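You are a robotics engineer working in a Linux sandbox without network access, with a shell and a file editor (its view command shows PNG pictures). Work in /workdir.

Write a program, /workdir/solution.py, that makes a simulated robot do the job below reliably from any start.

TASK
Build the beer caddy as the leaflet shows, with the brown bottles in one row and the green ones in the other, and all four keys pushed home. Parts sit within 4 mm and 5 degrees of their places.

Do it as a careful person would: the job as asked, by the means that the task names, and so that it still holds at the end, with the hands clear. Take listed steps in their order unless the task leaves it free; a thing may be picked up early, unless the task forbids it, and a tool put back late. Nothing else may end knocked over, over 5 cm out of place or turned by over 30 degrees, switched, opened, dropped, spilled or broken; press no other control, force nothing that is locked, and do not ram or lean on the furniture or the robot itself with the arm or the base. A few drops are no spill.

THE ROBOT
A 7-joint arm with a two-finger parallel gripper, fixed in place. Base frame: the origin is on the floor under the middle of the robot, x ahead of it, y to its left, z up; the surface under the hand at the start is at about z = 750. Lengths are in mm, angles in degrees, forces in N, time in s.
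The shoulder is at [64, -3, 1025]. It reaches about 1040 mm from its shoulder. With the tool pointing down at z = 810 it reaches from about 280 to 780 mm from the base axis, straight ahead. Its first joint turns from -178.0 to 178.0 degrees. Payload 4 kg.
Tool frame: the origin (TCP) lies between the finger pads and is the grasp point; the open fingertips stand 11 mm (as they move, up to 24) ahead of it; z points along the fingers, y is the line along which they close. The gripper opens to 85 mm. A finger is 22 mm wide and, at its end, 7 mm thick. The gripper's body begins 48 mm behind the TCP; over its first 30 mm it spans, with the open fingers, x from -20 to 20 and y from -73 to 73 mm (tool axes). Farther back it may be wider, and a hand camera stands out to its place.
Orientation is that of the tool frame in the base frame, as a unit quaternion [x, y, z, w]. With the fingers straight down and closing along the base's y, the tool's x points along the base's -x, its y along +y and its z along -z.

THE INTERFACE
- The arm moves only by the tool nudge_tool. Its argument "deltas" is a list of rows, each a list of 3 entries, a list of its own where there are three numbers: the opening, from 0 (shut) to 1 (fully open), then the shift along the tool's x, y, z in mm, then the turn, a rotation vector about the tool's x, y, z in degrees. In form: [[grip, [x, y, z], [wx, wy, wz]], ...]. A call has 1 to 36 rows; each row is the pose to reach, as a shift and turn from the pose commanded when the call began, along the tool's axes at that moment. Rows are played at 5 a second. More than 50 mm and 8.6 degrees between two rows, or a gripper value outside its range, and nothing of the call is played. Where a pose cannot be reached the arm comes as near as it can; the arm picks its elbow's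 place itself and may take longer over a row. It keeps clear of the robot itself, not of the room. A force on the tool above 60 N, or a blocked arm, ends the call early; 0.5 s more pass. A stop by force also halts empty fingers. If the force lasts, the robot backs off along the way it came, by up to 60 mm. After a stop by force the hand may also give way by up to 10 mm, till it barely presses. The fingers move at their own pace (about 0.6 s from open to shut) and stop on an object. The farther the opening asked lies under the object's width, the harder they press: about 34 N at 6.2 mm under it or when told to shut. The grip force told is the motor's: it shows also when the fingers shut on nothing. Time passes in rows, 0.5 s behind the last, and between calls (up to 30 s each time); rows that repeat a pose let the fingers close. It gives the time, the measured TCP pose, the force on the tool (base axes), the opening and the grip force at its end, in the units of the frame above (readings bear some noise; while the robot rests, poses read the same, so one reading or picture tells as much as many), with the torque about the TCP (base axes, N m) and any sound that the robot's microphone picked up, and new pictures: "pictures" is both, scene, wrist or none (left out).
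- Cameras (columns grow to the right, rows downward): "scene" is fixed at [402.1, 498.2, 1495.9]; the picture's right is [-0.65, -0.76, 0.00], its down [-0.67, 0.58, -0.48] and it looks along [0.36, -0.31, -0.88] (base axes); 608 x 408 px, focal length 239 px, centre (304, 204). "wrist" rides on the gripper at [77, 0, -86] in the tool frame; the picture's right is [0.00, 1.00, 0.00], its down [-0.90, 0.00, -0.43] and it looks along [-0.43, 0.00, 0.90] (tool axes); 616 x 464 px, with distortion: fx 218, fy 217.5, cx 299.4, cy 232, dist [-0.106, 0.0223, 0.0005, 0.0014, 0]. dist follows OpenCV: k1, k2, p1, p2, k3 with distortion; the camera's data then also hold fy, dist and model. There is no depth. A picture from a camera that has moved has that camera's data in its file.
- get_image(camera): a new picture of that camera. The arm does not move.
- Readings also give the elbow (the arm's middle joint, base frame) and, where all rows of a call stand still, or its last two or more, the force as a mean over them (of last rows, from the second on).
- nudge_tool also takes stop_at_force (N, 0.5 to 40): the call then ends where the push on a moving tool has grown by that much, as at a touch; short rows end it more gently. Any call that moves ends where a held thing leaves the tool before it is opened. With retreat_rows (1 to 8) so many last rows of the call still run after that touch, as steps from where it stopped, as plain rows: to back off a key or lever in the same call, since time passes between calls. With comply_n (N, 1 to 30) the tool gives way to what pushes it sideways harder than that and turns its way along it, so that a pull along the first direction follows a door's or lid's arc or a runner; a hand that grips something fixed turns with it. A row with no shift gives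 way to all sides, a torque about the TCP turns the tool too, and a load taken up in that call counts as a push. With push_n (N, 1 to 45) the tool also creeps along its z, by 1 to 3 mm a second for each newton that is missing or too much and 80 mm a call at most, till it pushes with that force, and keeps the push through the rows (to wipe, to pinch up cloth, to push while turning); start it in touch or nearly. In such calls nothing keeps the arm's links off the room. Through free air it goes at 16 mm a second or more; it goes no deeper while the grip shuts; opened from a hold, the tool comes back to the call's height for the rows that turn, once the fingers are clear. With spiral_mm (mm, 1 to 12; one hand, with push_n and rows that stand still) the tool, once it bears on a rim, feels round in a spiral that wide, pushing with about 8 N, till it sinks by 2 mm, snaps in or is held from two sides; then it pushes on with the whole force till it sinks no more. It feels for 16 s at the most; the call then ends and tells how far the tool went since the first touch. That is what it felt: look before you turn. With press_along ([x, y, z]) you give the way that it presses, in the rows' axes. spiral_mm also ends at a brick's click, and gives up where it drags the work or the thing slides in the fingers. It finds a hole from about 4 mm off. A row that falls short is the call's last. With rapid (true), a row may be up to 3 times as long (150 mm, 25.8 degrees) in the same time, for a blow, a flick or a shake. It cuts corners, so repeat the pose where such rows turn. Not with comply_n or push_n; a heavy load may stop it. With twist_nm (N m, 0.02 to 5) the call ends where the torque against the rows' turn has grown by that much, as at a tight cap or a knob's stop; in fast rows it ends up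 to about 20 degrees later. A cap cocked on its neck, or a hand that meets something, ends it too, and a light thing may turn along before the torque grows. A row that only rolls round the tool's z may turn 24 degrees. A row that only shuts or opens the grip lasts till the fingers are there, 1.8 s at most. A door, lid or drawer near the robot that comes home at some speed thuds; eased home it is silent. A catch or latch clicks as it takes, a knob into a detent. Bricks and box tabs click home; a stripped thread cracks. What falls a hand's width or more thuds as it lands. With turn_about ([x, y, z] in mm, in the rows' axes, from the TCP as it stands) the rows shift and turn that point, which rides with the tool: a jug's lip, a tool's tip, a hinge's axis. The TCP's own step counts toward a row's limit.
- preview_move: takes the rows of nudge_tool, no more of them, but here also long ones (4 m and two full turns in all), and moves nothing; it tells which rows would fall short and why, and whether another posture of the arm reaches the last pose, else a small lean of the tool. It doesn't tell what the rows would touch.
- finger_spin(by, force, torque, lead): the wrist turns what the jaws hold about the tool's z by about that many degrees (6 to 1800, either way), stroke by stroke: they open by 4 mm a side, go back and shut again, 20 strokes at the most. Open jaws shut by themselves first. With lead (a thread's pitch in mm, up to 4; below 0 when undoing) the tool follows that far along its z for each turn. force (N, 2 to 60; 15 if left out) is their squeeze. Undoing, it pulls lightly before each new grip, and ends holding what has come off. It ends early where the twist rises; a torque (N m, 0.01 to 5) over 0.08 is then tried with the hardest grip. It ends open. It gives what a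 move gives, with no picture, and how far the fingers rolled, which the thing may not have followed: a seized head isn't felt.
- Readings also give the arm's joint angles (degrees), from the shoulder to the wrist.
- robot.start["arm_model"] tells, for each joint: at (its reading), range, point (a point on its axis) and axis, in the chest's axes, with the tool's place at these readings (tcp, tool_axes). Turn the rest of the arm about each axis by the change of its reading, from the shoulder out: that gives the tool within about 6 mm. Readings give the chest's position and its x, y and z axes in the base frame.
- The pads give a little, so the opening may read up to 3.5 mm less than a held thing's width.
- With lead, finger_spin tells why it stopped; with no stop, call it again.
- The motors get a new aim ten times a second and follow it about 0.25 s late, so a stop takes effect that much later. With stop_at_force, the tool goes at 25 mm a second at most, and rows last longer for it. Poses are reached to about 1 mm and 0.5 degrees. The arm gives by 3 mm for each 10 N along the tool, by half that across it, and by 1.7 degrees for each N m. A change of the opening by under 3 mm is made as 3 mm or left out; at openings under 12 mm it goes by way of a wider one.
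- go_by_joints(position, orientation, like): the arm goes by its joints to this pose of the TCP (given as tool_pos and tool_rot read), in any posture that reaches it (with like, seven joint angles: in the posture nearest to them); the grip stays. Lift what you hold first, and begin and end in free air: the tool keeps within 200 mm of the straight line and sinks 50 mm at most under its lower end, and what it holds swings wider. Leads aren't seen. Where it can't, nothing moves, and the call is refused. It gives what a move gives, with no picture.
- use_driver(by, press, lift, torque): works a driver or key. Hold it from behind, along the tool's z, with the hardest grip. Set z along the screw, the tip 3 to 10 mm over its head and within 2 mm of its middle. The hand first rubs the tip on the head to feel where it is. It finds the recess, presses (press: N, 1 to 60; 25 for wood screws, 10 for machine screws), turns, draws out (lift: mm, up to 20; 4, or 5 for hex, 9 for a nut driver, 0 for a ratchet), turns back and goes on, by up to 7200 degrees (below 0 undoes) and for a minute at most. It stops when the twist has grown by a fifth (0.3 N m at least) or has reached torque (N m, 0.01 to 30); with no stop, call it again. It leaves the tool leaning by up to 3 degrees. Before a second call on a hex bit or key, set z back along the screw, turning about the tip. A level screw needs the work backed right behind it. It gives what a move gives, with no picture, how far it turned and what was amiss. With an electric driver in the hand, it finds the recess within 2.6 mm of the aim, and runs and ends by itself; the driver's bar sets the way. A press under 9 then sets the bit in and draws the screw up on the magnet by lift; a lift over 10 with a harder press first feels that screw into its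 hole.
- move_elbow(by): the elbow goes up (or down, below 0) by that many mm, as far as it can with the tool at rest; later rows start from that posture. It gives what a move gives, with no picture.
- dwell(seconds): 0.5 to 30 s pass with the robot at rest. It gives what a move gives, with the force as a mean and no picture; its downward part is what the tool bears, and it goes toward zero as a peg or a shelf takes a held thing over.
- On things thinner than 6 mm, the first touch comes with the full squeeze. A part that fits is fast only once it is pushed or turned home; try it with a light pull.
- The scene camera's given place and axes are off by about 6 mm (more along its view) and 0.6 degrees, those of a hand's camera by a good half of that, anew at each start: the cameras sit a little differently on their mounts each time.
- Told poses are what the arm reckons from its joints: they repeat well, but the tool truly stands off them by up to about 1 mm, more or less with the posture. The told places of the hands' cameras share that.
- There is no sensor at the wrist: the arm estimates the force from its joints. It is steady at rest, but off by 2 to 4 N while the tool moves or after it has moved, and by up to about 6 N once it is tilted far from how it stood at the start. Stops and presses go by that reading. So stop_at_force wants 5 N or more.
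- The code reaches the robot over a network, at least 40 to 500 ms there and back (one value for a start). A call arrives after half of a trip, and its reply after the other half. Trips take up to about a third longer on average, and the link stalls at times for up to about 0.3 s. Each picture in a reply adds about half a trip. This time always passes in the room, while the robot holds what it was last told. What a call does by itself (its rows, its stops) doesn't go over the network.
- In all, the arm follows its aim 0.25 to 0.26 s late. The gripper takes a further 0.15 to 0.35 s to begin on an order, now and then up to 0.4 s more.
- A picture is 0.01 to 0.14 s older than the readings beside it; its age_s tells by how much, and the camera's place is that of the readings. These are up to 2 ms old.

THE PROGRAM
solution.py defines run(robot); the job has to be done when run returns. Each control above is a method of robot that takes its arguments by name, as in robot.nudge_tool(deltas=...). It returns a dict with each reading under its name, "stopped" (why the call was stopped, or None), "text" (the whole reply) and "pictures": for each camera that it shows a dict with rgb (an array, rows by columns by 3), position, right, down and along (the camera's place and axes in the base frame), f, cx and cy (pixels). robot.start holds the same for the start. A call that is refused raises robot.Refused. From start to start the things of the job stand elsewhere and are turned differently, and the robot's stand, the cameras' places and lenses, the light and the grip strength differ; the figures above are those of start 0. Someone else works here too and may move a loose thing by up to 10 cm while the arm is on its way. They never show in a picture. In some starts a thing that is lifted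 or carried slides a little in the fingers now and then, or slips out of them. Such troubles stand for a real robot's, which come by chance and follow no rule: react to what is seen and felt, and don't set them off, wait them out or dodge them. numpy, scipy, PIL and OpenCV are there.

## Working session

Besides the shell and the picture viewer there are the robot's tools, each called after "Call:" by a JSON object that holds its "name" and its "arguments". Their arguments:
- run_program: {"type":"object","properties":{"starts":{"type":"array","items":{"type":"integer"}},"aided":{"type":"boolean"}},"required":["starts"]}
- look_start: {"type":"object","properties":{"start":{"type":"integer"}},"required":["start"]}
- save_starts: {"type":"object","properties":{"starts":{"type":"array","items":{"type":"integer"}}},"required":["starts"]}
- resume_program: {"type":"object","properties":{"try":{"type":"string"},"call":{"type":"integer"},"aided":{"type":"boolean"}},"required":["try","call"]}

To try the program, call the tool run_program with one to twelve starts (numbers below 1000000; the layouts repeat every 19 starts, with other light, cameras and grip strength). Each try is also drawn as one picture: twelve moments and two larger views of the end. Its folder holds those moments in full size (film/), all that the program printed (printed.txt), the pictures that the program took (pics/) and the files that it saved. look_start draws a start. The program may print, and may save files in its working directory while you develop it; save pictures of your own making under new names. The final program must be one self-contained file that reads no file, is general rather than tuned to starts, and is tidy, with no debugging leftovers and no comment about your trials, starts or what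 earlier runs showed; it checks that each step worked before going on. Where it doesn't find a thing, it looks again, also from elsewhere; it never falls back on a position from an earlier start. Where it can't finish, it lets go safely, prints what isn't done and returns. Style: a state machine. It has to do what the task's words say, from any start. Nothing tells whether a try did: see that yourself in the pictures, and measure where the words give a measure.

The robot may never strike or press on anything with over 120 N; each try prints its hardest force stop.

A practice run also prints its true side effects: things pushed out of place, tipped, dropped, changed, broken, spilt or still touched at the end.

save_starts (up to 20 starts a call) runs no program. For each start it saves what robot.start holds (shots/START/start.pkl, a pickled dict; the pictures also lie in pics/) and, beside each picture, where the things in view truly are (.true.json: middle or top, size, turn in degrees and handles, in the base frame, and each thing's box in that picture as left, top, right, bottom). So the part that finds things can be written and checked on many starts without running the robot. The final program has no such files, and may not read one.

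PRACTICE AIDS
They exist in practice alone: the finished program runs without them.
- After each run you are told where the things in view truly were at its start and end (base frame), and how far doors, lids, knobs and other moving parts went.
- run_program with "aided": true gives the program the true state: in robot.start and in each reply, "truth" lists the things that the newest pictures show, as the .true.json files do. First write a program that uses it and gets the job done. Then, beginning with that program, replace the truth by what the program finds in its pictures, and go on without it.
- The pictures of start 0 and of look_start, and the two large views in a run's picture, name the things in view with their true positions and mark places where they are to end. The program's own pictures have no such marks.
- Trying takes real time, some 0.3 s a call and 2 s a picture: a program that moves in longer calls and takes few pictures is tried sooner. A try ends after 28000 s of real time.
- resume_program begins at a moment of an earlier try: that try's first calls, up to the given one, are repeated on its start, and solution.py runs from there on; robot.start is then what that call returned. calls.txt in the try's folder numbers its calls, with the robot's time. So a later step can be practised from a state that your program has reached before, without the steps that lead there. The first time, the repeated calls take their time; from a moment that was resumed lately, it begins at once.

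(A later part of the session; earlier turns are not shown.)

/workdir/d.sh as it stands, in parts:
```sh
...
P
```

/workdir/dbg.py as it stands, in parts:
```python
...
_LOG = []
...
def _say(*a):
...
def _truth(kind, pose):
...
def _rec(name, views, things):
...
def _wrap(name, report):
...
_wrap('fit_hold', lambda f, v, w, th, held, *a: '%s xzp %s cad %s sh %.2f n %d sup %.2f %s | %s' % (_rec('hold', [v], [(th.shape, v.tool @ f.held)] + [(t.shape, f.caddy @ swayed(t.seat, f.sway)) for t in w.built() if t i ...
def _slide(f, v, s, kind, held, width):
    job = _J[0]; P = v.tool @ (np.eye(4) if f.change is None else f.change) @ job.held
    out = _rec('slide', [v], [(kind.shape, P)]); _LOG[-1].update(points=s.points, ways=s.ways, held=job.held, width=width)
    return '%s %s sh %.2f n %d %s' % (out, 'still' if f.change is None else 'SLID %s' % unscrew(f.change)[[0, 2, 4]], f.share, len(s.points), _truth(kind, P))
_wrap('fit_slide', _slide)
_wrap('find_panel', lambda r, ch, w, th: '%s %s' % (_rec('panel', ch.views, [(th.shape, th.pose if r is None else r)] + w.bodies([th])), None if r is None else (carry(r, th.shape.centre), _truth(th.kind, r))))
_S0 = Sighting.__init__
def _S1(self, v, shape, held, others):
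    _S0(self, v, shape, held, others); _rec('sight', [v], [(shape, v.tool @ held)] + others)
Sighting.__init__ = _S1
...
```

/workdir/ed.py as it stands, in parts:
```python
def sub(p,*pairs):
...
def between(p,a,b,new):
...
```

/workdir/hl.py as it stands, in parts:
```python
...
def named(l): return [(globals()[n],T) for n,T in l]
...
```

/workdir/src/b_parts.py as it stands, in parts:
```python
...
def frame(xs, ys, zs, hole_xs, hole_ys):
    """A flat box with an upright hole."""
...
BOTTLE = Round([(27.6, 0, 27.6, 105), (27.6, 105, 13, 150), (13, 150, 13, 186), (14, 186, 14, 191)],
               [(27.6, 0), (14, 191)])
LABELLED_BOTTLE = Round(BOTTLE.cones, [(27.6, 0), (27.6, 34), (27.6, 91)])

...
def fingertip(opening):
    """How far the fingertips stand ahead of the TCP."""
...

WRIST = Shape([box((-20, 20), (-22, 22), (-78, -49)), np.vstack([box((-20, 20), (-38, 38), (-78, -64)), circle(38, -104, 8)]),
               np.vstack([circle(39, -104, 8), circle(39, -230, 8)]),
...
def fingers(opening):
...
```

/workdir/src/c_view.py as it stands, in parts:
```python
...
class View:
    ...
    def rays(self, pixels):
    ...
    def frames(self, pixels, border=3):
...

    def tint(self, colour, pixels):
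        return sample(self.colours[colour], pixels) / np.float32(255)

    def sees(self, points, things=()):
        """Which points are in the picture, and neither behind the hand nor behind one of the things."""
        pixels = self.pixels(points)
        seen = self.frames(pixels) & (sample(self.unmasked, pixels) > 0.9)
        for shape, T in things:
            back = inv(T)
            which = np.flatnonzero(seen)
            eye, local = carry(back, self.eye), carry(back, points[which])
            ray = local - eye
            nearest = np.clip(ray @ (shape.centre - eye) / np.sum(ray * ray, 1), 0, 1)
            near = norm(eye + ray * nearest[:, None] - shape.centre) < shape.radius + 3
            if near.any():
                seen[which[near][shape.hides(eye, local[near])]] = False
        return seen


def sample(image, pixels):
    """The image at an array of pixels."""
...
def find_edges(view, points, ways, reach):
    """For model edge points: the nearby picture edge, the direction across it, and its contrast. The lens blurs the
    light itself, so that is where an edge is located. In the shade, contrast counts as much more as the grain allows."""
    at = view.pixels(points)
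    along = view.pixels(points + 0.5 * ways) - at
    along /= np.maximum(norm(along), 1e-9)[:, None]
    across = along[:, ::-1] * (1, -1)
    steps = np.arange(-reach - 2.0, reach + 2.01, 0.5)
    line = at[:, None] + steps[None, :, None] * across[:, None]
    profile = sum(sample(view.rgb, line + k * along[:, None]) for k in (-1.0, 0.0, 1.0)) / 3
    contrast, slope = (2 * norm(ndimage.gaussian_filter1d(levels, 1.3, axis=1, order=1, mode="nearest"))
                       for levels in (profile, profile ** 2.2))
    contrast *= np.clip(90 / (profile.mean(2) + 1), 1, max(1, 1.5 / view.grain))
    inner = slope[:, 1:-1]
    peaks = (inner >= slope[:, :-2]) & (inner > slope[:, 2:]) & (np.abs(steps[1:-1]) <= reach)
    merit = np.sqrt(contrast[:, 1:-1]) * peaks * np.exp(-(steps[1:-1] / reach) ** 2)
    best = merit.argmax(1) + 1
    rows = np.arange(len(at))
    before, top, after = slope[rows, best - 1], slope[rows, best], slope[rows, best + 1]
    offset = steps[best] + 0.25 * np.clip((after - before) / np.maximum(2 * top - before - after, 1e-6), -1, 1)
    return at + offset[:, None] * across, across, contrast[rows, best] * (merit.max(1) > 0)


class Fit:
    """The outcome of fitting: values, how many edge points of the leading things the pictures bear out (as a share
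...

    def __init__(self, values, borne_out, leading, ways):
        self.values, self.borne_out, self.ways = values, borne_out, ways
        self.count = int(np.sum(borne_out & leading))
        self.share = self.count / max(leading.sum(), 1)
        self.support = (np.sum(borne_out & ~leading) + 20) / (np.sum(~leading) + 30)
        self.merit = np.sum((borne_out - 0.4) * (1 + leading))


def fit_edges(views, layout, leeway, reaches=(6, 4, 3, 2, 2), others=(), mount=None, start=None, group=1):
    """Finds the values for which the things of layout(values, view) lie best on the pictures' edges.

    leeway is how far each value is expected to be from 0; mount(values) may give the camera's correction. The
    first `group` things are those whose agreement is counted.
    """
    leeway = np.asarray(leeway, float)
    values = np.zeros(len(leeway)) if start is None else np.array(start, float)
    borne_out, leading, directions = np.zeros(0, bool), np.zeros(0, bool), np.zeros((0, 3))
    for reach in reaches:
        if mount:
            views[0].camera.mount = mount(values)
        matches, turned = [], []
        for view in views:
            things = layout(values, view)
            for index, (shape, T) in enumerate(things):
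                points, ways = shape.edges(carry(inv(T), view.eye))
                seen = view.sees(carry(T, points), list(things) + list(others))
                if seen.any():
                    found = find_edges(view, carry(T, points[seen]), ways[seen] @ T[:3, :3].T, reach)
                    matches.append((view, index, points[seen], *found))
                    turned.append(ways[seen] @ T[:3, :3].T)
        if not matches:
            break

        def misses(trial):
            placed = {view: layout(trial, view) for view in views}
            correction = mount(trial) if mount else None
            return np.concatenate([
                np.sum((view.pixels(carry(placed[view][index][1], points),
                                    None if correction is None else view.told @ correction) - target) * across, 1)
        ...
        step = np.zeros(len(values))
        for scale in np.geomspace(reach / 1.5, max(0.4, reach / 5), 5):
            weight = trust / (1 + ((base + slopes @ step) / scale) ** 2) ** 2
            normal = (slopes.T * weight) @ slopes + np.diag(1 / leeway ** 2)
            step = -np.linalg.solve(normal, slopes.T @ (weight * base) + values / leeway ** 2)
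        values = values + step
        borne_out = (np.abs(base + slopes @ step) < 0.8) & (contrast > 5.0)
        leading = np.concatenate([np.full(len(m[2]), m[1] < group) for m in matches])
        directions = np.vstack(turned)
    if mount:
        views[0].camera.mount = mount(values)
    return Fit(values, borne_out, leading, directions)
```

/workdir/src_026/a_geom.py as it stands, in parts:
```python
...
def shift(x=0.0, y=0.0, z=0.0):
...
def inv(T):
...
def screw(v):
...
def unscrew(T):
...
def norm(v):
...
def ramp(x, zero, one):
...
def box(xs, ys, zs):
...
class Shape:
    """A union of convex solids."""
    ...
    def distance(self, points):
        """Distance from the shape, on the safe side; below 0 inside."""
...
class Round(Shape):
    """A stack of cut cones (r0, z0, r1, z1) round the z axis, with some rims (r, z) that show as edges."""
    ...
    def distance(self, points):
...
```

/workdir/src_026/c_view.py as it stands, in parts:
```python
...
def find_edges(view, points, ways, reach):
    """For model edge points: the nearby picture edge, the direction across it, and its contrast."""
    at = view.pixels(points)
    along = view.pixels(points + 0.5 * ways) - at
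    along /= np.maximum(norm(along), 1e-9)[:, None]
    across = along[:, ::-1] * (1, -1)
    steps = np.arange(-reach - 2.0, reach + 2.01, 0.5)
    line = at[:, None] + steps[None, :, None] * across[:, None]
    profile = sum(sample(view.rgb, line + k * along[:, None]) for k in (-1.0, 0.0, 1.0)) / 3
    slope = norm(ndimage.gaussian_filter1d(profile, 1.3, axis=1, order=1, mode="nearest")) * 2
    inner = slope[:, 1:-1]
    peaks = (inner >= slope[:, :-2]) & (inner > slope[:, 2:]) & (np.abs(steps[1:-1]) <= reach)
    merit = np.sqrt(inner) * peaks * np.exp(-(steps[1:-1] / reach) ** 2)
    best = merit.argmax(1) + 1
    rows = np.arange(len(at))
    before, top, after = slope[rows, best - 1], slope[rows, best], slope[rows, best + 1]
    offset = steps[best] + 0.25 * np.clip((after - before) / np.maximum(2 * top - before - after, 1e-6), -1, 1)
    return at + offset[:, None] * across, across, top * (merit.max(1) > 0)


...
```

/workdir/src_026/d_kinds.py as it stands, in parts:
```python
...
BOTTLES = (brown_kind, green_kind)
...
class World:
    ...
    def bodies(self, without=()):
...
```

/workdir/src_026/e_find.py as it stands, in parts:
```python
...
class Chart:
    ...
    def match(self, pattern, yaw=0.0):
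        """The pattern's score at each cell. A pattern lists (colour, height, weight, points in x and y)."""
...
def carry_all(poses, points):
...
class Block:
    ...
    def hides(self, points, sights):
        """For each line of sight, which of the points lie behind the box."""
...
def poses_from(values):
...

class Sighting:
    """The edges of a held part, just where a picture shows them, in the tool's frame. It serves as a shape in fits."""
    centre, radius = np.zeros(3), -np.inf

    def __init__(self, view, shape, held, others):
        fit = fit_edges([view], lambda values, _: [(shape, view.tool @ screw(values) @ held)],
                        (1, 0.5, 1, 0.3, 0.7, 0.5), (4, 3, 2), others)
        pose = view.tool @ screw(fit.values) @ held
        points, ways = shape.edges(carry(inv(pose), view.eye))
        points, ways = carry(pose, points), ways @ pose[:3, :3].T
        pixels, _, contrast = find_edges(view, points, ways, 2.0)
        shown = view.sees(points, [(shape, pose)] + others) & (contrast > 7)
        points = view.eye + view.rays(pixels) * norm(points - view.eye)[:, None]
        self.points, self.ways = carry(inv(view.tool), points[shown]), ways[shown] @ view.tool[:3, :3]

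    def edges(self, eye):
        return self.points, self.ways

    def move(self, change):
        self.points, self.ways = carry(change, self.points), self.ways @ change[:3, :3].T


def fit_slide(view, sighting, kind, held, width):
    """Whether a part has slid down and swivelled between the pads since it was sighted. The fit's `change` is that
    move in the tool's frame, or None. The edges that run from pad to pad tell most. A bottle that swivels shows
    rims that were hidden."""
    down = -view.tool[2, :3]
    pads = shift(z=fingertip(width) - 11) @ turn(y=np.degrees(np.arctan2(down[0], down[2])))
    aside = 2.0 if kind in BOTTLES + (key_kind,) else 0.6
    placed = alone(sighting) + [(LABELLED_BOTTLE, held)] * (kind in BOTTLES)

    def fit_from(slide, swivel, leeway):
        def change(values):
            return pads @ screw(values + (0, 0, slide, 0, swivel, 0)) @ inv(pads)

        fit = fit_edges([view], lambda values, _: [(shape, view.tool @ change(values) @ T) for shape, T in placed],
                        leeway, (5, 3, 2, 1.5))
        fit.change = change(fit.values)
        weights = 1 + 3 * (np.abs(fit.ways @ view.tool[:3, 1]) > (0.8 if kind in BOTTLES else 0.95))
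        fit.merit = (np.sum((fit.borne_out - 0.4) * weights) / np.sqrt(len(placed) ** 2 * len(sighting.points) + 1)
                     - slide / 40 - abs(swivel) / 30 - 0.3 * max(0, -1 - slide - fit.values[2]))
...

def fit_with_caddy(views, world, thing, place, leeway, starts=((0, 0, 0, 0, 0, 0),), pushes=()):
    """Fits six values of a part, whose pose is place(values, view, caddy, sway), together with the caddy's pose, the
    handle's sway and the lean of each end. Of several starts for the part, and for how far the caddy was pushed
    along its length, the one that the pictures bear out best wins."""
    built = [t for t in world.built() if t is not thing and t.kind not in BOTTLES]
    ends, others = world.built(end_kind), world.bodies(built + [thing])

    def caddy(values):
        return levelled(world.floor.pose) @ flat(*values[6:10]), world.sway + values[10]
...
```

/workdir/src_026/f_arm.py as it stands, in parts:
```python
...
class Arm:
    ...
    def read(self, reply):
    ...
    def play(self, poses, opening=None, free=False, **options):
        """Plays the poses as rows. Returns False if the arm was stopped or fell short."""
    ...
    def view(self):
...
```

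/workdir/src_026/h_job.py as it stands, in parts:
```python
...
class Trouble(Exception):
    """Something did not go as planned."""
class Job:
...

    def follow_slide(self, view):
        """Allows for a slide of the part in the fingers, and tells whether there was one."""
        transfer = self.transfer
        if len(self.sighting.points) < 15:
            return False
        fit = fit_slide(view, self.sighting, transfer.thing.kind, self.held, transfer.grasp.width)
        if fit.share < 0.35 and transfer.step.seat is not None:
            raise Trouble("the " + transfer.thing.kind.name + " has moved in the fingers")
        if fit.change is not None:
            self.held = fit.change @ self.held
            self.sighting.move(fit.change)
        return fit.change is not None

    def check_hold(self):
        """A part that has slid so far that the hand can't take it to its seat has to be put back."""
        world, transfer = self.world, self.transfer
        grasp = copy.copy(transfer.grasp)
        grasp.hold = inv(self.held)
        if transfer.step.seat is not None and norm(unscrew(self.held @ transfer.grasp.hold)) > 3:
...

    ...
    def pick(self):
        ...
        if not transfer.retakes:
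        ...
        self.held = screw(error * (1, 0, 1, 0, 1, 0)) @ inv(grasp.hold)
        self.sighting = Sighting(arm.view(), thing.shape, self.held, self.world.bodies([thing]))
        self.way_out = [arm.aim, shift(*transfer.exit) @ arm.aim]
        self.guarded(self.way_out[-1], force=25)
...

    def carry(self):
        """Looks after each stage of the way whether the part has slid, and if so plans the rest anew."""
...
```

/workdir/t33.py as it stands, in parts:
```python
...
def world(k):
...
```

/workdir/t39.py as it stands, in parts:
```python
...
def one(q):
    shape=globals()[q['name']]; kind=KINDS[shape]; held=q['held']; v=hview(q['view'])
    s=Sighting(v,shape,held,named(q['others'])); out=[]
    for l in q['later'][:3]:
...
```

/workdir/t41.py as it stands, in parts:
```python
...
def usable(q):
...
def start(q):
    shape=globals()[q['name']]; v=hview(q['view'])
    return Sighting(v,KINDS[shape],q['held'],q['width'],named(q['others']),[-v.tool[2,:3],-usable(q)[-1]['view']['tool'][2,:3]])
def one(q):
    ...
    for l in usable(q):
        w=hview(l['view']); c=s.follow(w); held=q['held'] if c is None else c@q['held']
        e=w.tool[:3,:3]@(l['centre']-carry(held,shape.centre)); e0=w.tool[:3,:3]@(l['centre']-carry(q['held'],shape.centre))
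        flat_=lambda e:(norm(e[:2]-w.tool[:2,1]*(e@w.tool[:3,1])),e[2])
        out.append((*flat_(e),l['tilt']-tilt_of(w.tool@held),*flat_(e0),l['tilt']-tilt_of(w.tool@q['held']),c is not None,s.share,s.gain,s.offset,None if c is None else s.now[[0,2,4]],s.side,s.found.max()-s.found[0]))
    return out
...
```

```bash
cd /workdir && cat > t44.py <<'E'
import glob,re
for f in sorted(glob.glob('runs/*/detail.txt')):
    L=open(f).read().split('\n'); plan=''; state=''; n=0; p0=None
    for i,l in enumerate(L):
        if l.startswith('   plan '): plan=l[8:75]
        m=re.match(r'([A-Z_]+)  call (\d+) t (\d+)',l)
        if m:
            state=m.group(1)
            if state=='CARRY': t0=i
        m=re.match(r'   #(\d+) rows (\d+) sf \S+ p \[(.*?)\].* w (\S+)',l)
        if m: last=m
        if 'STOP' in l and ('left' in l or 'slip' in l or 'lost' in l):
            un=[x.strip()[11:90] for x in L[i:i+60] if 'UNEXPECTED' in x][:2]
            print(f.split('/')[1],state,plan,'| at',last.group(3),'|',un)
E
python3 t44.py | cut -c1-330
```

```text
017_start2 CARRY set down the floor: floor at [512.3 -90.4 763. ] tilt 0 g0 -> [445. | at  607.2  -21.3 1053.3 | ['caddy floor [538.0, -92.0, 763.0] yaw 18.0 tilt 0 off 26', 'caddy floor [445.0, -53.0, 774.0] yaw -90.0 tilt 4 off 7']
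017_start2 RELEASE end: end at [ 505.8 -486.   892. ] tilt 0 g4 -> [-102.    0.    0.] | at  438.8 -148.2 1004.1 | ['caddy floor [445.0, -81.0, 764.0] yaw -90.0 tilt 1 off 32', 'caddy end [438.0, -43.0, 785.0] yaw -88.0 tilt 89 off 23']
018_start1 CARRY handle: handle at [503.2 276.  778. ] tilt 0 g0 -> [  0.    0.  238 | at 627.6 274.  855.  | ['caddy end [423.0, -92.0, 884.0] yaw 90.0 tilt 0 off 5', 'wedge key [423.0, -106.0, 776.0] yaw -90.0 tilt 0 off 5']
018_start2 CARRY brown bottle: brown bottle at [644.   26.7 774.8] tilt 88 g5 -> [ 0 | at 648.3 -60.9 846.6 | ['amber ale bottle [660.0, -13.0, 845.0] yaw -44.0 tilt 0 off 80']
018_start2 PICK handle key: key at [397.1 187.8 780. ] tilt 0 g0 -> [115.4   0.  23 | at 397.9 181.3 848.4 | []
018_start2 CARRY handle key: key at [329.4 550.3 772. ] tilt 0 g0 -> [-115.4    0.   | at  337.5  271.  1114.  | ['wedge key [378.0, 377.0, 769.0] yaw 8.0 tilt 90 off 179']
018_start4 PICK green bottle: green bottle at [368.7 339.2 853.5] tilt 0 g0 -> [-65 | at 367.5 340.5 983.2 | []
019_start22 INSERT set down the key: key at [482.3 161.7 757. ] tilt 90 g64 -> [ 676.8 | at 681.9 -87.7 801.6 | ['wedge key [681.0, -103.0, 757.0] yaw 93.0 tilt 90 off 97', 'caddy floor [545.0, 19.0, 775.0] yaw -100.0 tilt 3 off 6']
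019_start24 CARRY short divider: short divider at [ 414.  -265.2  788. ] tilt 0 g0 -> | at  433.7 -264.3 1052.3 | ['short divider [400.0, -272.0, 779.0] yaw -89.0 tilt 60 off 17']
019_start29 PICK short divider: short divider at [ 535.5 -323.1  788. ] tilt 0 g0 -> | at  553.4 -326.7  866.  | []
019_start30 APPROACH set down the floor: floor at [489.3 -80.  763. ] tilt 0 g0 -> [420. | at  458.2 -181.9  815.9 | ['caddy floor [421.0, -71.0, 763.0] yaw -65.0 tilt 0 off 69']
025_start19 PICK brown bottle: brown bottle at [448.1 448.2 853.5] tilt 0 g0 -> [65. | at 444.2 448.2 989.3 | []
025_start19 LET_GO handle into the other end: handle at [500.4   2.7 995.9] tilt 0 g5  | at  502.6   33.3 1018.8 | ['caddy floor [671.0, -8.0, 763.0] yaw -14.0 tilt 0 off 145', 'caddy end [770.0, -33.0, 884.0] yaw 165.0 tilt 0 off 231']
025_start21 CARRY set down the key: key at [636.6 115.6 772. ] tilt 0 g2 -> [630.   0 | at 625.2  58.  990.9 | ['wedge key [706.0, 16.0, 757.0] yaw -84.0 tilt 90 off 122']
025_start21 CARRY handle key: key at [329.9 525.3 772. ] tilt 0 g0 -> [115.4   0.  23 | at  349.8  406.4 1087.3 | ['wedge key [493.0, 465.0, 757.0] yaw 108.0 tilt 90 off 174']
025_start22 APPROACH set down the key: key at [482.3 161.7 757. ] tilt 90 g64 -> [ 676.8 | at 681.2 -89.9 803.1 | ['wedge key [660.0, -108.0, 757.0] yaw 134.0 tilt 90 off 91']
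025_start25 PICK end: end at [ 506.2 -537.8  892. ] tilt 0 g4 -> [-102.    0.    0.] | at  503.8 -536.2 1057.1 | []
025_start25 PICK brown bottle: brown bottle at [375.1 239.3 853.5] tilt 0 g0 -> [-65 | at 373.4 239.9 989.4 | []
026_start19 CARRY handle into one end: handle at [527.5 378.3 778. ] tilt 0 g3 -> [-1 | at  495.6  377.9 1116.4 | ['caddy handle [530.0, 380.0, 781.0] yaw 1.0 tilt 90 off 4', 'wedge key [717.0, 402.0, 772.0] yaw -33.0 tilt 0 off 184']
026_start29 PICK handle key: key at [628.2 131.4 772. ] tilt 0 g0 -> [-115.4    0.   | at 634.  134.5 836.2 | ['wedge key [620.0, 157.0, 761.0] yaw -161.0 tilt 90 off 29', 'wedge key [282.0, 473.0, 824.0] yaw -30.0 tilt 5 off 7']
```

```bash
cd /workdir && python3 - <<'E'
exec(open('ed.py').read())
sub('src/b_parts.py','LABELLED_BOTTLE = Round(BOTTLE.cones, [(27.6, 0), (27.6, 34), (27.6, 91)])','BOTTLE_CLOSE_UP = Round(BOTTLE.cones, [(27.6, 0), (27.6, 105), (14, 186), (14, 191)])')
sub('src/c_view.py','''    def sees(self, points, things=()):
        """Which points are in the picture, and neither behind the hand nor behind one of the things."""
        pixels = self.pixels(points)
        seen = self.frames(pixels) & (sample(self.unmasked, pixels) > 0.9)
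''','''    def past_palm(self, points):
        """Which points in the tool's frame lie on the near side of the palm's edge."""
        eye = carry(inv(self.tool), self.eye)
        ray, edge = points - eye, PALM_EDGE - eye
        return ray[..., 0] * edge[2] > ray[..., 2] * edge[0]

    def sees(self, points, things=()):
        """Which points are in the picture, and neither behind the hand nor behind one of the things."""
        pixels, local = self.pixels(points), carry(inv(self.tool), points)
        in_gap = (np.abs(local[:, 1]) < min(self.opening / 2 + 2, 14)) & (norm(local) < 150) & self.past_palm(local)
        seen = self.frames(pixels) & (in_gap | (sample(self.unmasked, pixels) > 0.9))
''',
'''    def tint(self, colour, pixels):''','''    def edge_slopes(self, profiles, blur):
        """Along the second axis of rows of colours: the contrast, and the slope of the light. The lens blurs the light
        itself, so that tells where an edge is. In the shade, contrast counts as much more as the grain allows."""
        contrast, slope = (blur / 0.65 * norm(ndimage.gaussian_filter1d(levels, blur, axis=1, order=1, mode="nearest"))
                           for levels in (profiles, profiles ** 2.2))
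        return contrast * np.clip(90 / (profiles.mean(2) + 1), 1, max(1, 1.5 / self.grain)), slope

    @functools.cached_property
    def edge_maps(self):
        """How near each spot is to an upright edge of the picture, and to a level one; three times as fine across it."""
        maps = []
        for image in (self.rgb, self.rgb.transpose(1, 0, 2)):
            contrast, slope = self.edge_slopes(cv2.resize(cv2.blur(image, (1, 3)), None, fx=3, fy=1), 1.95)
            peaks = ramp(contrast, 3, 12) * (slope >= cv2.dilate(slope, np.ones((1, 3))))
            maps.append(functools.reduce(np.maximum, (np.roll(peaks, k, 1) * 0.94 ** (k * k) for k in range(-7, 8))))
        return maps

    def on_edge(self, pixels, level):
        upright_map, level_map = self.edge_maps
        return np.where(level, sample(level_map, pixels[..., ::-1] * (3, 1) + (1, 0)),
                        sample(upright_map, pixels * (3, 1) + (1, 0)))

    def tint(self, colour, pixels):''',
'''    """For model edge points: the nearby picture edge, the direction across it, and its contrast. The lens blurs the
    light itself, so that is where an edge is located. In the shade, contrast counts as much more as the grain allows."""''',
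'''    """For model edge points: the nearby picture edge, the direction across it, and its contrast."""''',
'''    contrast, slope = (2 * norm(ndimage.gaussian_filter1d(levels, 1.3, axis=1, order=1, mode="nearest"))
                       for levels in (profile, profile ** 2.2))
    contrast *= np.clip(90 / (profile.mean(2) + 1), 1, max(1, 1.5 / view.grain))
''','''    contrast, slope = view.edge_slopes(profile, 1.3)
''',
'''    def __init__(self, values, borne_out, leading, ways):
        self.values, self.borne_out, self.ways = values, borne_out, ways
''','''    def __init__(self, values, borne_out, leading):
        self.values = values
''',
'borne_out, leading, directions = np.zeros(0, bool), np.zeros(0, bool), np.zeros((0, 3))','borne_out = leading = np.zeros(0, bool)',
'matches, turned = [], []','matches = []','                    turned.append(ways[seen] @ T[:3, :3].T)\n','','        directions = np.vstack(turned)\n','','Fit(values, borne_out, leading, directions)','Fit(values, borne_out, leading)')
sub('src/b_parts.py','WRIST = Shape(','PALM_EDGE = np.array([8.0, 0.0, -49.0])\nWRIST = Shape(')
between('src/e_find.py','class Sighting:','def fit_with_caddy','''class Sighting:
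    """The edges of a held part, just where a picture shows them, in the tool's frame.

    Later pictures tell how the part has moved about the spot where the pads bear on it. Of the six `values` of that
    move, the even ones are a slide and a swivel between the pads, and the odd ones the fingers' play.
    """

    def __init__(self, view, kind, held, width, others):
        shape, eye = BOTTLE_CLOSE_UP if kind in BOTTLES else kind.shape, carry(inv(view.tool), view.eye)
        pads = box(np.arange(-10.5, 11), (width / 2 - 0.5, 0.5 - width / 2), fingertip(width) - np.arange(0.5, 38))
        gaps = shape.distance(carry(inv(held), pads))
        self.pivot = shift(*pads[gaps < max(gaps.min(), -0.4) + 0.3].mean(0))
        self.looseness = 3 if kind in BOTTLES else 1
        self.values, self.downs = np.zeros(6), []
        self.note_down(view)

        points, ways = shape.edges(carry(inv(held), eye))
        points, ways = carry(held, points), ways @ held[:3, :3].T
        pixels = view.pixels(carry(view.tool, points))
        along = view.pixels(carry(view.tool, points + ways)) - pixels
        level = np.abs(along[:, 0]) > np.abs(along[:, 1])
        kept = ~shape.hides(carry(inv(held), eye), carry(inv(held), points)) & ~fingers(width + 1).hides(eye, points)
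        lengthwise = kept & ~level & view.frames(pixels) & view.past_palm(points)
        every = 1 + lengthwise.sum() // 70
        kept = kept & level | lengthwise & (np.cumsum(lengthwise) % every == 0)
        weights = shape.spacing * np.where(level, 5.5 / width, 0.085 * every * norm(along))
        self.points, ways, self.level, weights = points[kept], ways[kept], level[kept], weights[kept]

        shown = ~np.any([body.hides(carry(inv(T), view.eye), carry(inv(T) @ view.tool, self.points)) for body, T in others], 0)
        self.weights = weights * shown
        offset = self.locate(view, box(*[np.arange(-2, 2.1, 0.4)] * 2, np.arange(-1, 1.1, 0.2)),
                             lambda moves: 0.5 * norm(moves / (0.9, 0.9, 0.4)) ** 2)[0]
        self.play = self.pose(offset * (0, 1, 0, 1, 0, 1))
        points = carry(view.tool @ self.pose(offset), self.points)
        pixels, _, contrast = find_edges(view, points, ways @ view.tool[:3, :3].T, 1.5)
        shown &= view.frames(pixels) & view.past_palm(carry(inv(view.tool), points))
        clear = shown & (contrast > 7)
        points[clear] = (view.eye + view.rays(pixels) * norm(points - view.eye)[:, None])[clear]
        self.points, self.weights = carry(inv(view.tool), points), weights * np.select([clear, shown], [1, 0.4], 0.7)

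    def note_down(self, view):
        self.downs.append(np.arctan2(-view.tool[2, 0], -view.tool[2, 2]))

    def pose(self, values):
        return self.pivot @ screw(values) @ inv(self.pivot)

    def locate(self, view, moves, cost):
        """Breeds the likeliest values from a list of moves between the pads, each of which has its cost. Returns them
        with the share of the edges that the picture bears out."""
        def agreement(values, which=slice(None)):
            points = carry_all(self.pivot @ poses_from(values) @ inv(self.pivot), self.points[which])
            pixels = view.pixels(carry(view.tool, points))
            weights = self.weights[which] * (view.frames(pixels) & view.past_palm(points))
            return np.sum(weights * (view.on_edge(pixels, self.level[which]) - 0.45), 1), weights.sum(1)

        chance, jitter = np.random.default_rng(len(self.downs)), np.array([0.5, 0.7, 0.7, 0.2, 0.4, 0.3])
        first = np.zeros((len(moves), 6))
        first[:, ::2] = moves
        values = first = first[np.argsort(cost(moves) - agreement(first, self.level)[0])[:400]]
        merits = np.full(len(values), -np.inf)
        for keep, scale in ((400, 1), (200, 0.5), (100, 0.4), (40, 0.3), (1, 0.15)):
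            tried = chance.choice(first if scale >= 0.5 else values, 1200)
            tried[:, 1::2] = chance.choice(values[:20], 1200)[:, 1::2]
            tried += scale * jitter * chance.standard_normal(tried.shape)
            values = np.vstack([values, tried])
            merits = np.r_[merits, agreement(tried)[0] - cost(tried[:, ::2]) - 0.5 * norm((tried / jitter)[:, 1::2]) ** 2]
            best = np.argsort(-merits)[:keep]
            values, merits = values[best], merits[best]
        score, weight = agreement(values)
        return values[0], 0.45 + score[0] / (weight[0] + 1)

    def follow(self, view):
        """How the part has moved since the last look, whether that was a slide, and the share of its edges that the
        picture bears out. A slide goes downward, as that was at some time since the part was taken."""
        self.note_down(view)
        low, high = min(self.downs), max(self.downs)

        def cost(moves):
            length, way, swivel = norm(moves[:, :2]), np.arctan2(*moves.T[:2]), moves[:, 2] / self.looseness
            aside = length * np.sin(np.minimum(np.abs(way - np.clip(way, low, high)), np.pi / 2))
            return 1.7 * np.log1p((length ** 2 + swivel ** 2) / 0.3) + 0.5 * (aside / (0.4 + 0.07 * length)) ** 2 + swivel ** 2 / 50

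        length, way, swivel = box(np.arange(0, 26, 0.6), np.linspace(low, high, 1 + int((high - low) / 0.2)),
                                  np.arange(-8 * self.looseness, 8 * self.looseness, 0.4)).T
        before = self.values
        moves = np.vstack([np.c_[length * np.sin(way), length * np.cos(way), swivel], [before[::2]] * 30])
        self.values, share = self.locate(view, moves, lambda moves: np.minimum(cost(moves - before[::2]), cost(moves) + 2))
        slid = norm((self.values - before)[::2]) > 1.2
        if not slid:
            self.values[::2] = before[::2]
        return self.pose(self.values) @ inv(self.pose(before)), slid, share


''')
between('src/h_job.py','    def follow_slide','    def check_hold','''    def follow_slide(self, view):
        """Allows for a slide of the part in the fingers, and tells whether there was one."""
        change, slid, share = self.sighting.follow(view)
        if share < 0.35 and self.transfer.step.seat is not None:
            raise Trouble("the " + self.transfer.thing.kind.name + " has moved in the fingers")
        self.held = change @ self.held
        return slid

''')
sub('src/h_job.py','''        self.sighting = Sighting(arm.view(), thing.shape, self.held, self.world.bodies([thing]))
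''','''        self.sighting = Sighting(arm.view(), thing.kind, self.held, grasp.width, self.world.bodies([thing]))
        self.held = self.sighting.play @ self.held
''')
between('dbg.py','def _slide(',"_wrap('find_panel'",'''_follow0 = Sighting.follow
def _follow(s, v):
    t = _time.process_time(); r = _follow0(s, v); job = _J[0]; kind = job.transfer.thing.kind; P = v.tool @ r[0] @ job.held
    out = _rec('slide', [v], [(kind.shape, P)]); _LOG[-1].update(held=job.held, width=job.transfer.grasp.width)
    _say('  ', '%s %s y %.1f sh %.2f n %d %s (%.1fs)' % (out, 'SLID %s' % s.values[::2] if r[1] else 'still', s.values[1], r[2], len(s.points), _truth(kind, P), _time.process_time() - t)); return r
Sighting.follow = _follow
''')
sub('dbg.py',"def _S1(self, v, shape, held, others):\n    _S0(self, v, shape, held, others); _rec('sight', [v], [(shape, v.tool @ held)] + others)","def _S1(self, v, kind, held, width, others):\n    _S0(self, v, kind, held, width, others); _rec('sight', [v], [(kind.shape, v.tool @ held)] + others)")
sub('t41.py',"named(q['others']),[-v.tool[2,:3],-usable(q)[-1]['view']['tool'][2,:3]])","named(q['others']))",
"c=s.follow(w); held=q['held'] if c is None else c@q['held']","ch,slid,s.share=s.follow(w); c=s.pose(s.values) if s.values[::2].any() else None; held=q['held'] if c is None else c@q['held']",
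"s.share,s.gain,s.offset,None if c is None else s.now[[0,2,4]],s.side,s.found.max()-s.found[0]","s.share,0,unscrew(s.play),None if c is None else s.values[[0,2,4]],s.values[1::2],0")
E
export OMP_NUM_THREADS=1 OPENBLAS_NUM_THREADS=1; timeout 575 python3 t41.py v | grep -v "018.[24].1[5-9]\|026.19.1[0-9][0-9]"; python3 t43.py | grep flagged
```

```text
KEY 175 bad 2 bad if ignored 6 flagged 30 rms [1.05, 1.33, 0.81] low share 1
    019.22[7] [  3.5 -14.7  -5.1] true [  3.5 -14.7  -5.1] [0, 0, 0] sh 0.29 gain 0.0 None
    026.22[154] [0.3 1.  3.2] true [ 2.4 -0.4  3. ] [1, 1, 1] sh 0.77 gain 0.0 [1.  2.3 0.2]
SIDE 63 bad 6 bad if ignored 7 flagged 4 rms [1.11, 2.95, 0.56] low share 0
    019.20[61] [ 3.3  3.2 -2.5] true [ 0.8 -3.5  1.6] [1, 1, 1] sh 0.86 gain 0.0 [-0.1  1.6 -4.8]
    025.19[67] [ 3.2 -2.7  1.9] true [ 3.2 -2.7  1.9] [0, 0] sh 0.72 gain 0.0 None
SHORT 58 bad 1 bad if ignored 2 flagged 9 rms [0.76, 0.54, 0.61] low share 0
    026.20[87] [ 1.4 -2.7 -3.8] true [  5.6 -16.8   0.1] [1, 1, 1] sh 0.77 gain 0.0 [ 0.4 13.4  3.9]
LONG 29 bad 0 bad if ignored 1 flagged 6 rms [0.86, 0.5, 0.66] low share 0
END 68 bad 1 bad if ignored 14 flagged 17 rms [1.0, 1.34, 0.48] low share 0
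    026.31[22] [ 1.6 -9.1 -1.2] true [  1.5 -24.   -0.6] [1, 1, 1] sh 0.75 gain 0.0 [-4.8 14.2 -0.7]
HANDLE 59 bad 7 bad if ignored 8 flagged 6 rms [0.77, 2.44, 0.71] low share 0
BOTTLE 98 bad 6 bad if ignored 17 flagged 23 rms [3.23, 0.96, 2.53] low share 0
    018.2[128] [10.3 -1.6  8.6] true [20.8 -0.5 16.6] [1] sh 0.61 gain 0.0 [-19.1  13.5   8. ]
    018.4[110] [2.8 0.7 0.9] true [2.8 0.7 0.9] [0, 0] sh 0.64 gain 0.0 None
    019.23[156] [2.1 0.5 5.8] true [21.1  0.2  1.9] [1, 1, 1] sh 0.50 gain 0.0 [-1.  -0.3 12.3]
    025.21[131] [28.5  2.7 22.2] true [25.1  1.6 21.6] [1, 1, 1] sh 0.51 gain 0.0 [-4.5  5.1  6.2]
    025.21[146] [ 3.5  5.6 -2.7] true [ 24.9  -6.9 -20.2] [1, 1, 1] sh 0.47 gain 0.0 [ -0.3   6.9 -17.5]
    026.26[6] [ 3.1 -1.3  0.1] true [ 3.1 -1.3  0.1] [0, 0, 0] sh 0.66 gain 0.0 None
549 s
  flagged still: 018.4[36][ 1.1  2.2 -0.9] 025.21[188][-0.1 -0.4  2.9] 025.21[195][0.3 2.1 1.2] 025.27[144][-2.4  0.6  0.1] 026.31[61][ 0.2  1.6 -0.8]
  flagged still: 
  flagged still: 018.1[80][-0.3 -0.1  2.3]
  flagged still: 019.20[68][ 0.3 -0.1 -1.7]
  flagged still: 
  flagged still: 
  flagged still: 
```

```bash
cd /workdir && ./d.sh 026.31 | grep -v "slide pic\|hold pic\|touch bey\|seat pic" | grep -n "stock\|TROUBLE\|key pic\|plan \|UNEXP" | cut -c1-230 | awk 'NR<9 || NR>24' | head -48; cat t33.py t34.py | head -60
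```

```text
2: [0] key pic 19 score 0.90 at [504.4 173. 780.] z [0. 0. 100.] T-est [0.3 -0.6 0.] yaw -1.0 tilt 0/0.0
3: [1] key pic 19 score 0.95 at [416. 114.3 757.] z [-100. 0. 0.] T-est [0. 1. 0.1] yaw -37.2 tilt 90/90.0
4: [2] key pic 19 score 0.79 at [603.1 179.5 780.] z [0. 0. 100.] T-est [-0.9 -0.6 0.] yaw -1.1 tilt 0/0.0
5: [3] key pic 19 score -0.02 at [750.7 141.5 772.] z [0. 0. -100.] T-est [-2.6 -2.7 -0.] yaw -5.2 tilt 0/180.0
6: [4] stock pic 19 ['handl 511,226 t0', 'short 434,-266 t0', 'short 594,-266 t0', 'long 514,-310 t0', 'side 514,-354 t0', 'side 514,-398 t0', 'end 514,-442 t0', 'end 514,-486 t0', 'brown 516,294 t0', 'brown 632,280 t0', 'brown 39
9:PLAN@31(j0)  plan slide the floor: floor at [574.3 -35.5 763.] tilt 0 g21 -> [520. -48.9 750.]
11:approach@39 align@41  UNEXPECTED caddy floor [519.0, -52.0, 763.0] yaw -89.0 tilt 0 off 6
12:release@46 PLAN@48(j0)  plan end: end at [514.3 -442.5 892.] tilt 0 g16 -> [102. 0. 0.]
32: [58] stock pic 215 ['handl 511,226 t0', 'short 434,-266 t0', 'short 594,-266 t0', 'long 514,-310 t0', 'side 514,-354 t0', 'side 514,-398 t0', 'brown 396,299 t0', 'brown 516,294 t0', 'brown 632,281 t0', 'green 386,389 t0', 'gre
33:PLAN@215(j2)  plan set down the key: key at [603.2 179.7 780.] tilt 0 g7 -> [380. 550. 750.]
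34:inspect@215  UNEXPECTED wedge key [747.0, 141.0, 772.0] yaw 140.0 tilt 0 off 149
35: [59] key pic 220 score 0.81 at [602.9 179.4 780.] z [0. 0. 100.] T-est [-0.9 -0.8 0.] yaw 1.0 tilt 0/0.0
38:TROUBLE the hand touched something
40:TROUBLE the hand touched something
41: UNEXPECTED wedge key [605.0, 178.0, 819.0] yaw -62.0 tilt 0 off 6
42: UNEXPECTED wedge key [606.0, 177.0, 822.0] yaw -62.0 tilt 2 off 8
43:release@265 survey@267  UNEXPECTED wedge key [578.0, 181.0, 769.0] yaw -129.0 tilt 90 off 27
44: [74] key pic 283 score 0.91 at [415.8 114.3 757.] z [-100. 0. 0.] T-est [0. 1.2 0.2] yaw -37.9 tilt 90/90.0
45: [75] key pic 283 score 0.81 at [577.7 181.9 769.] z [0. 100. 0.] T-est [0.5 0. -0.8] yaw 0.4 tilt 90/90.0
46: [76] key pic 283 score -0.05 at [750.9 137.8 772.] z [0. 0. -100.] T-est [3.8 -3.2 -0.] yaw 39.4 tilt 0/180.0
47: [77] stock pic 283 ['handl 511,226 t0', 'short 434,-266 t0', 'short 594,-266 t0', 'long 514,-310 t0', 'side 514,-354 t0', 'side 514,-398 t0', 'brown 516,294 t0', 'brown 396,299 t0', 'brown 632,280 t0', 'green 386,389 t0', 'gre
48:PLAN@283(j2)  plan set down the key: key at [415.8 114.3 757.] tilt 90 g28 -> [476.9 552.1 757.]
49:inspect@283  [78] key pic 289 score 0.83 at [415.9 114.1 757.] z [-100. 0. 0.] T-est [-0. 1.1 -0.1] yaw -36.9 tilt 90/90.0
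51:release@307 PLAN@309(j2)  plan floor key: key at [454.8 550.1 757.] tilt 90 g12 -> [115.4 0. 4.]
52:inspect@309  [84] key pic 315 score -0.10 at [446.3 548. 772.] z [0. 0. -100.] T-est [6.3 7.6 15.] yaw 33.3 tilt 90/180.0
53: UNEXPECTED wedge key [456.0, 550.0, 757.0] yaw 5.0 tilt 90 off 18
54: [85] key pic 319 score -0.06 at [440.1 545.9 772.] z [0. 0. -100.] T-est [12.4 10.8 15.] yaw 39.2 tilt 90/180.0
55:TROUBLE the key is not where it was
56:recover@319 rise@320 survey@320  [86] key pic 337 score 0.81 at [577.5 182.2 769.] z [0. 100. 0.] T-est [0.6 0. -1.2] yaw 0.2 tilt 90/90.0
57: [87] key pic 337 score -0.04 at [750.4 137.9 772.] z [0. 0. -100.] T-est [3.7 -2.7 -0.] yaw 38.6 tilt 0/180.0
58: [88] stock pic 337 ['handl 511,226 t0', 'short 434,-266 t0', 'short 594,-266 t0', 'long 514,-310 t0', 'side 514,-354 t0', 'side 514,-398 t0', 'brown 516,294 t0', 'brown 396,299 t0', 'brown 632,280 t0', 'green 506,387 t0', 'gre
59:PLAN@337(j2)  plan None
60: plan None
61:TROUBLE no way to take a key
62:recover@337 rise@338 survey@338  [89] key pic 354 score 0.77 at [577.6 182.1 769.] z [0. 100. 0.] T-est [0.6 0. -1.] yaw 0.7 tilt 90/90.0
63: [90] key pic 354 score -0.05 at [751.7 138. 772.] z [0. 0. -100.] T-est [3.8 -4. -0.] yaw 39.4 tilt 0/180.0
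64: [91] stock pic 354 ['handl 511,226 t0', 'short 434,-266 t0', 'short 594,-266 t0', 'long 514,-310 t0', 'side 514,-354 t0', 'side 514,-398 t0', 'brown 516,294 t0', 'brown 632,280 t0', 'brown 396,299 t0', 'green 387,389 t0', 'gre
65:PLAN@354(j2)  plan None
66: plan None
67:TROUBLE no way to take a key
68:recover@354 rise@355 survey@355  [92] key pic 371 score 0.79 at [577.9 181.9 769.] z [0. 100. 0.] T-est [0.6 0. -0.7] yaw 0.1 tilt 90/90.0
69: [93] key pic 371 score -0.05 at [751.4 138. 772.] z [0. 0. -100.] T-est [3.7 -3.8 -0.] yaw 39.2 tilt 0/180.0
70: [94] stock pic 371 ['handl 511,226 t0', 'short 434,-266 t0', 'short 594,-266 t0', 'long 514,-310 t0', 'side 514,-354 t0', 'side 514,-398 t0', 'brown 516,294 t0', 'brown 396,299 t0', 'brown 632,280 t0', 'green 386,389 t0', 'gre
71:PLAN@371(j2)  plan None
72: plan None
73:TROUBLE no way to take a key
74:recover@371 rise@372 survey@372  [95] key pic 388 score 0.75 at [577.5 182.1 769.] z [0. 100. 0.] T-est [0.6 0. -1.1] yaw 0.6 tilt 90/90.0
75: [96] stock pic 388 ['handl 511,226 t0', 'short 434,-266 t0', 'short 594,-266 t0', 'long 514,-310 t0', 'side 514,-354 t0', 'side 514,-398 t0', 'brown 516,294 t0', 'brown 396,299 t0', 'brown 632,281 t0', 'green 386,389 t0', 'gre
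exec(open('holds.py').read())
W={}
def cases():
    seen=set()
    for run in sorted(glob.glob('/workdir/runs/02[0-9]_*')+glob.glob('/workdir/runs/03*_*')):
        if not os.path.exists(run+'/log.pkl'): continue
        L=pickle.load(open(run+'/log.pkl','rb')); txt=open(run+'/detail.txt').read(); k=int(run.split('start')[-1])%19
        for i,r in enumerate(L):
            if r['name']!='key' or len(r['views'])>4 or 'told' not in r: continue
            m=re.search(r'\[%d\] key pic \d+ score (\S+) .*?T-est \[(.*?)\] yaw (\S+) tilt (\d+)/(\S+)'%i,txt)
            if not m: continue
            T=r['things'][0][1]; c=carry(T,KEY.centre)+T[:3,:3]@np.array(m.group(2).split(),float)
            yield '%s.%s[%d]'%(run.split('/')[-1][:3],run.split('start')[-1],i),k,r,run,T,c,float(m.group(4)),float(m.group(1)),float(m.group(3))
def world(k):
    if k not in W: W[k]=load_world(k)
    return W[k]
if __name__=='__main__':
  n=0
  for name,k,r,run,T,c,tilt,score,yaw in cases():
    n+=1
    if tilt not in (0,90) or norm(c-carry(T,KEY.centre))>1.6 or abs(yaw)>3 or score<0.7: print(name,k,'score',score,'off',(c-carry(T,KEY.centre)).round(1),'yaw',yaw,'tilt',tilt,round(tilt_of(T)))
  print(n)
exec(open('t33.py').read().split("if __name__")[0])
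sel=sys.argv[1:]; errs=[]
for name,k,r,run,T,c,tilt,score,yaw in cases():
    if sel and not any(s in name for s in sel): continue
    vs=[logview(r,j,run) for j in range(len(r['views']))]; w=world(k); w.things=[t for t in w.things if t.kind is handle_kind]
    t=time.time(); s,P=fit_key(vs,w,carry(T,KEY_HEAD)+(1.5,-1.5,1)); e=norm(carry(P,KEY.centre)-c); errs.append((e,s,time.time()-t))
    if sel or e>1.7 or abs(tilt_of(P)-tilt)>3 or s<0.85: print(name,k,'old %.2f new %.2f'%(score,s),'err %.1f'%e,'tilt',tilt,round(tilt_of(P)),P[2,:3].round(2),'%.1fs'%(time.time()-t))
print(np.median(errs,0),np.mean(errs,0))
```

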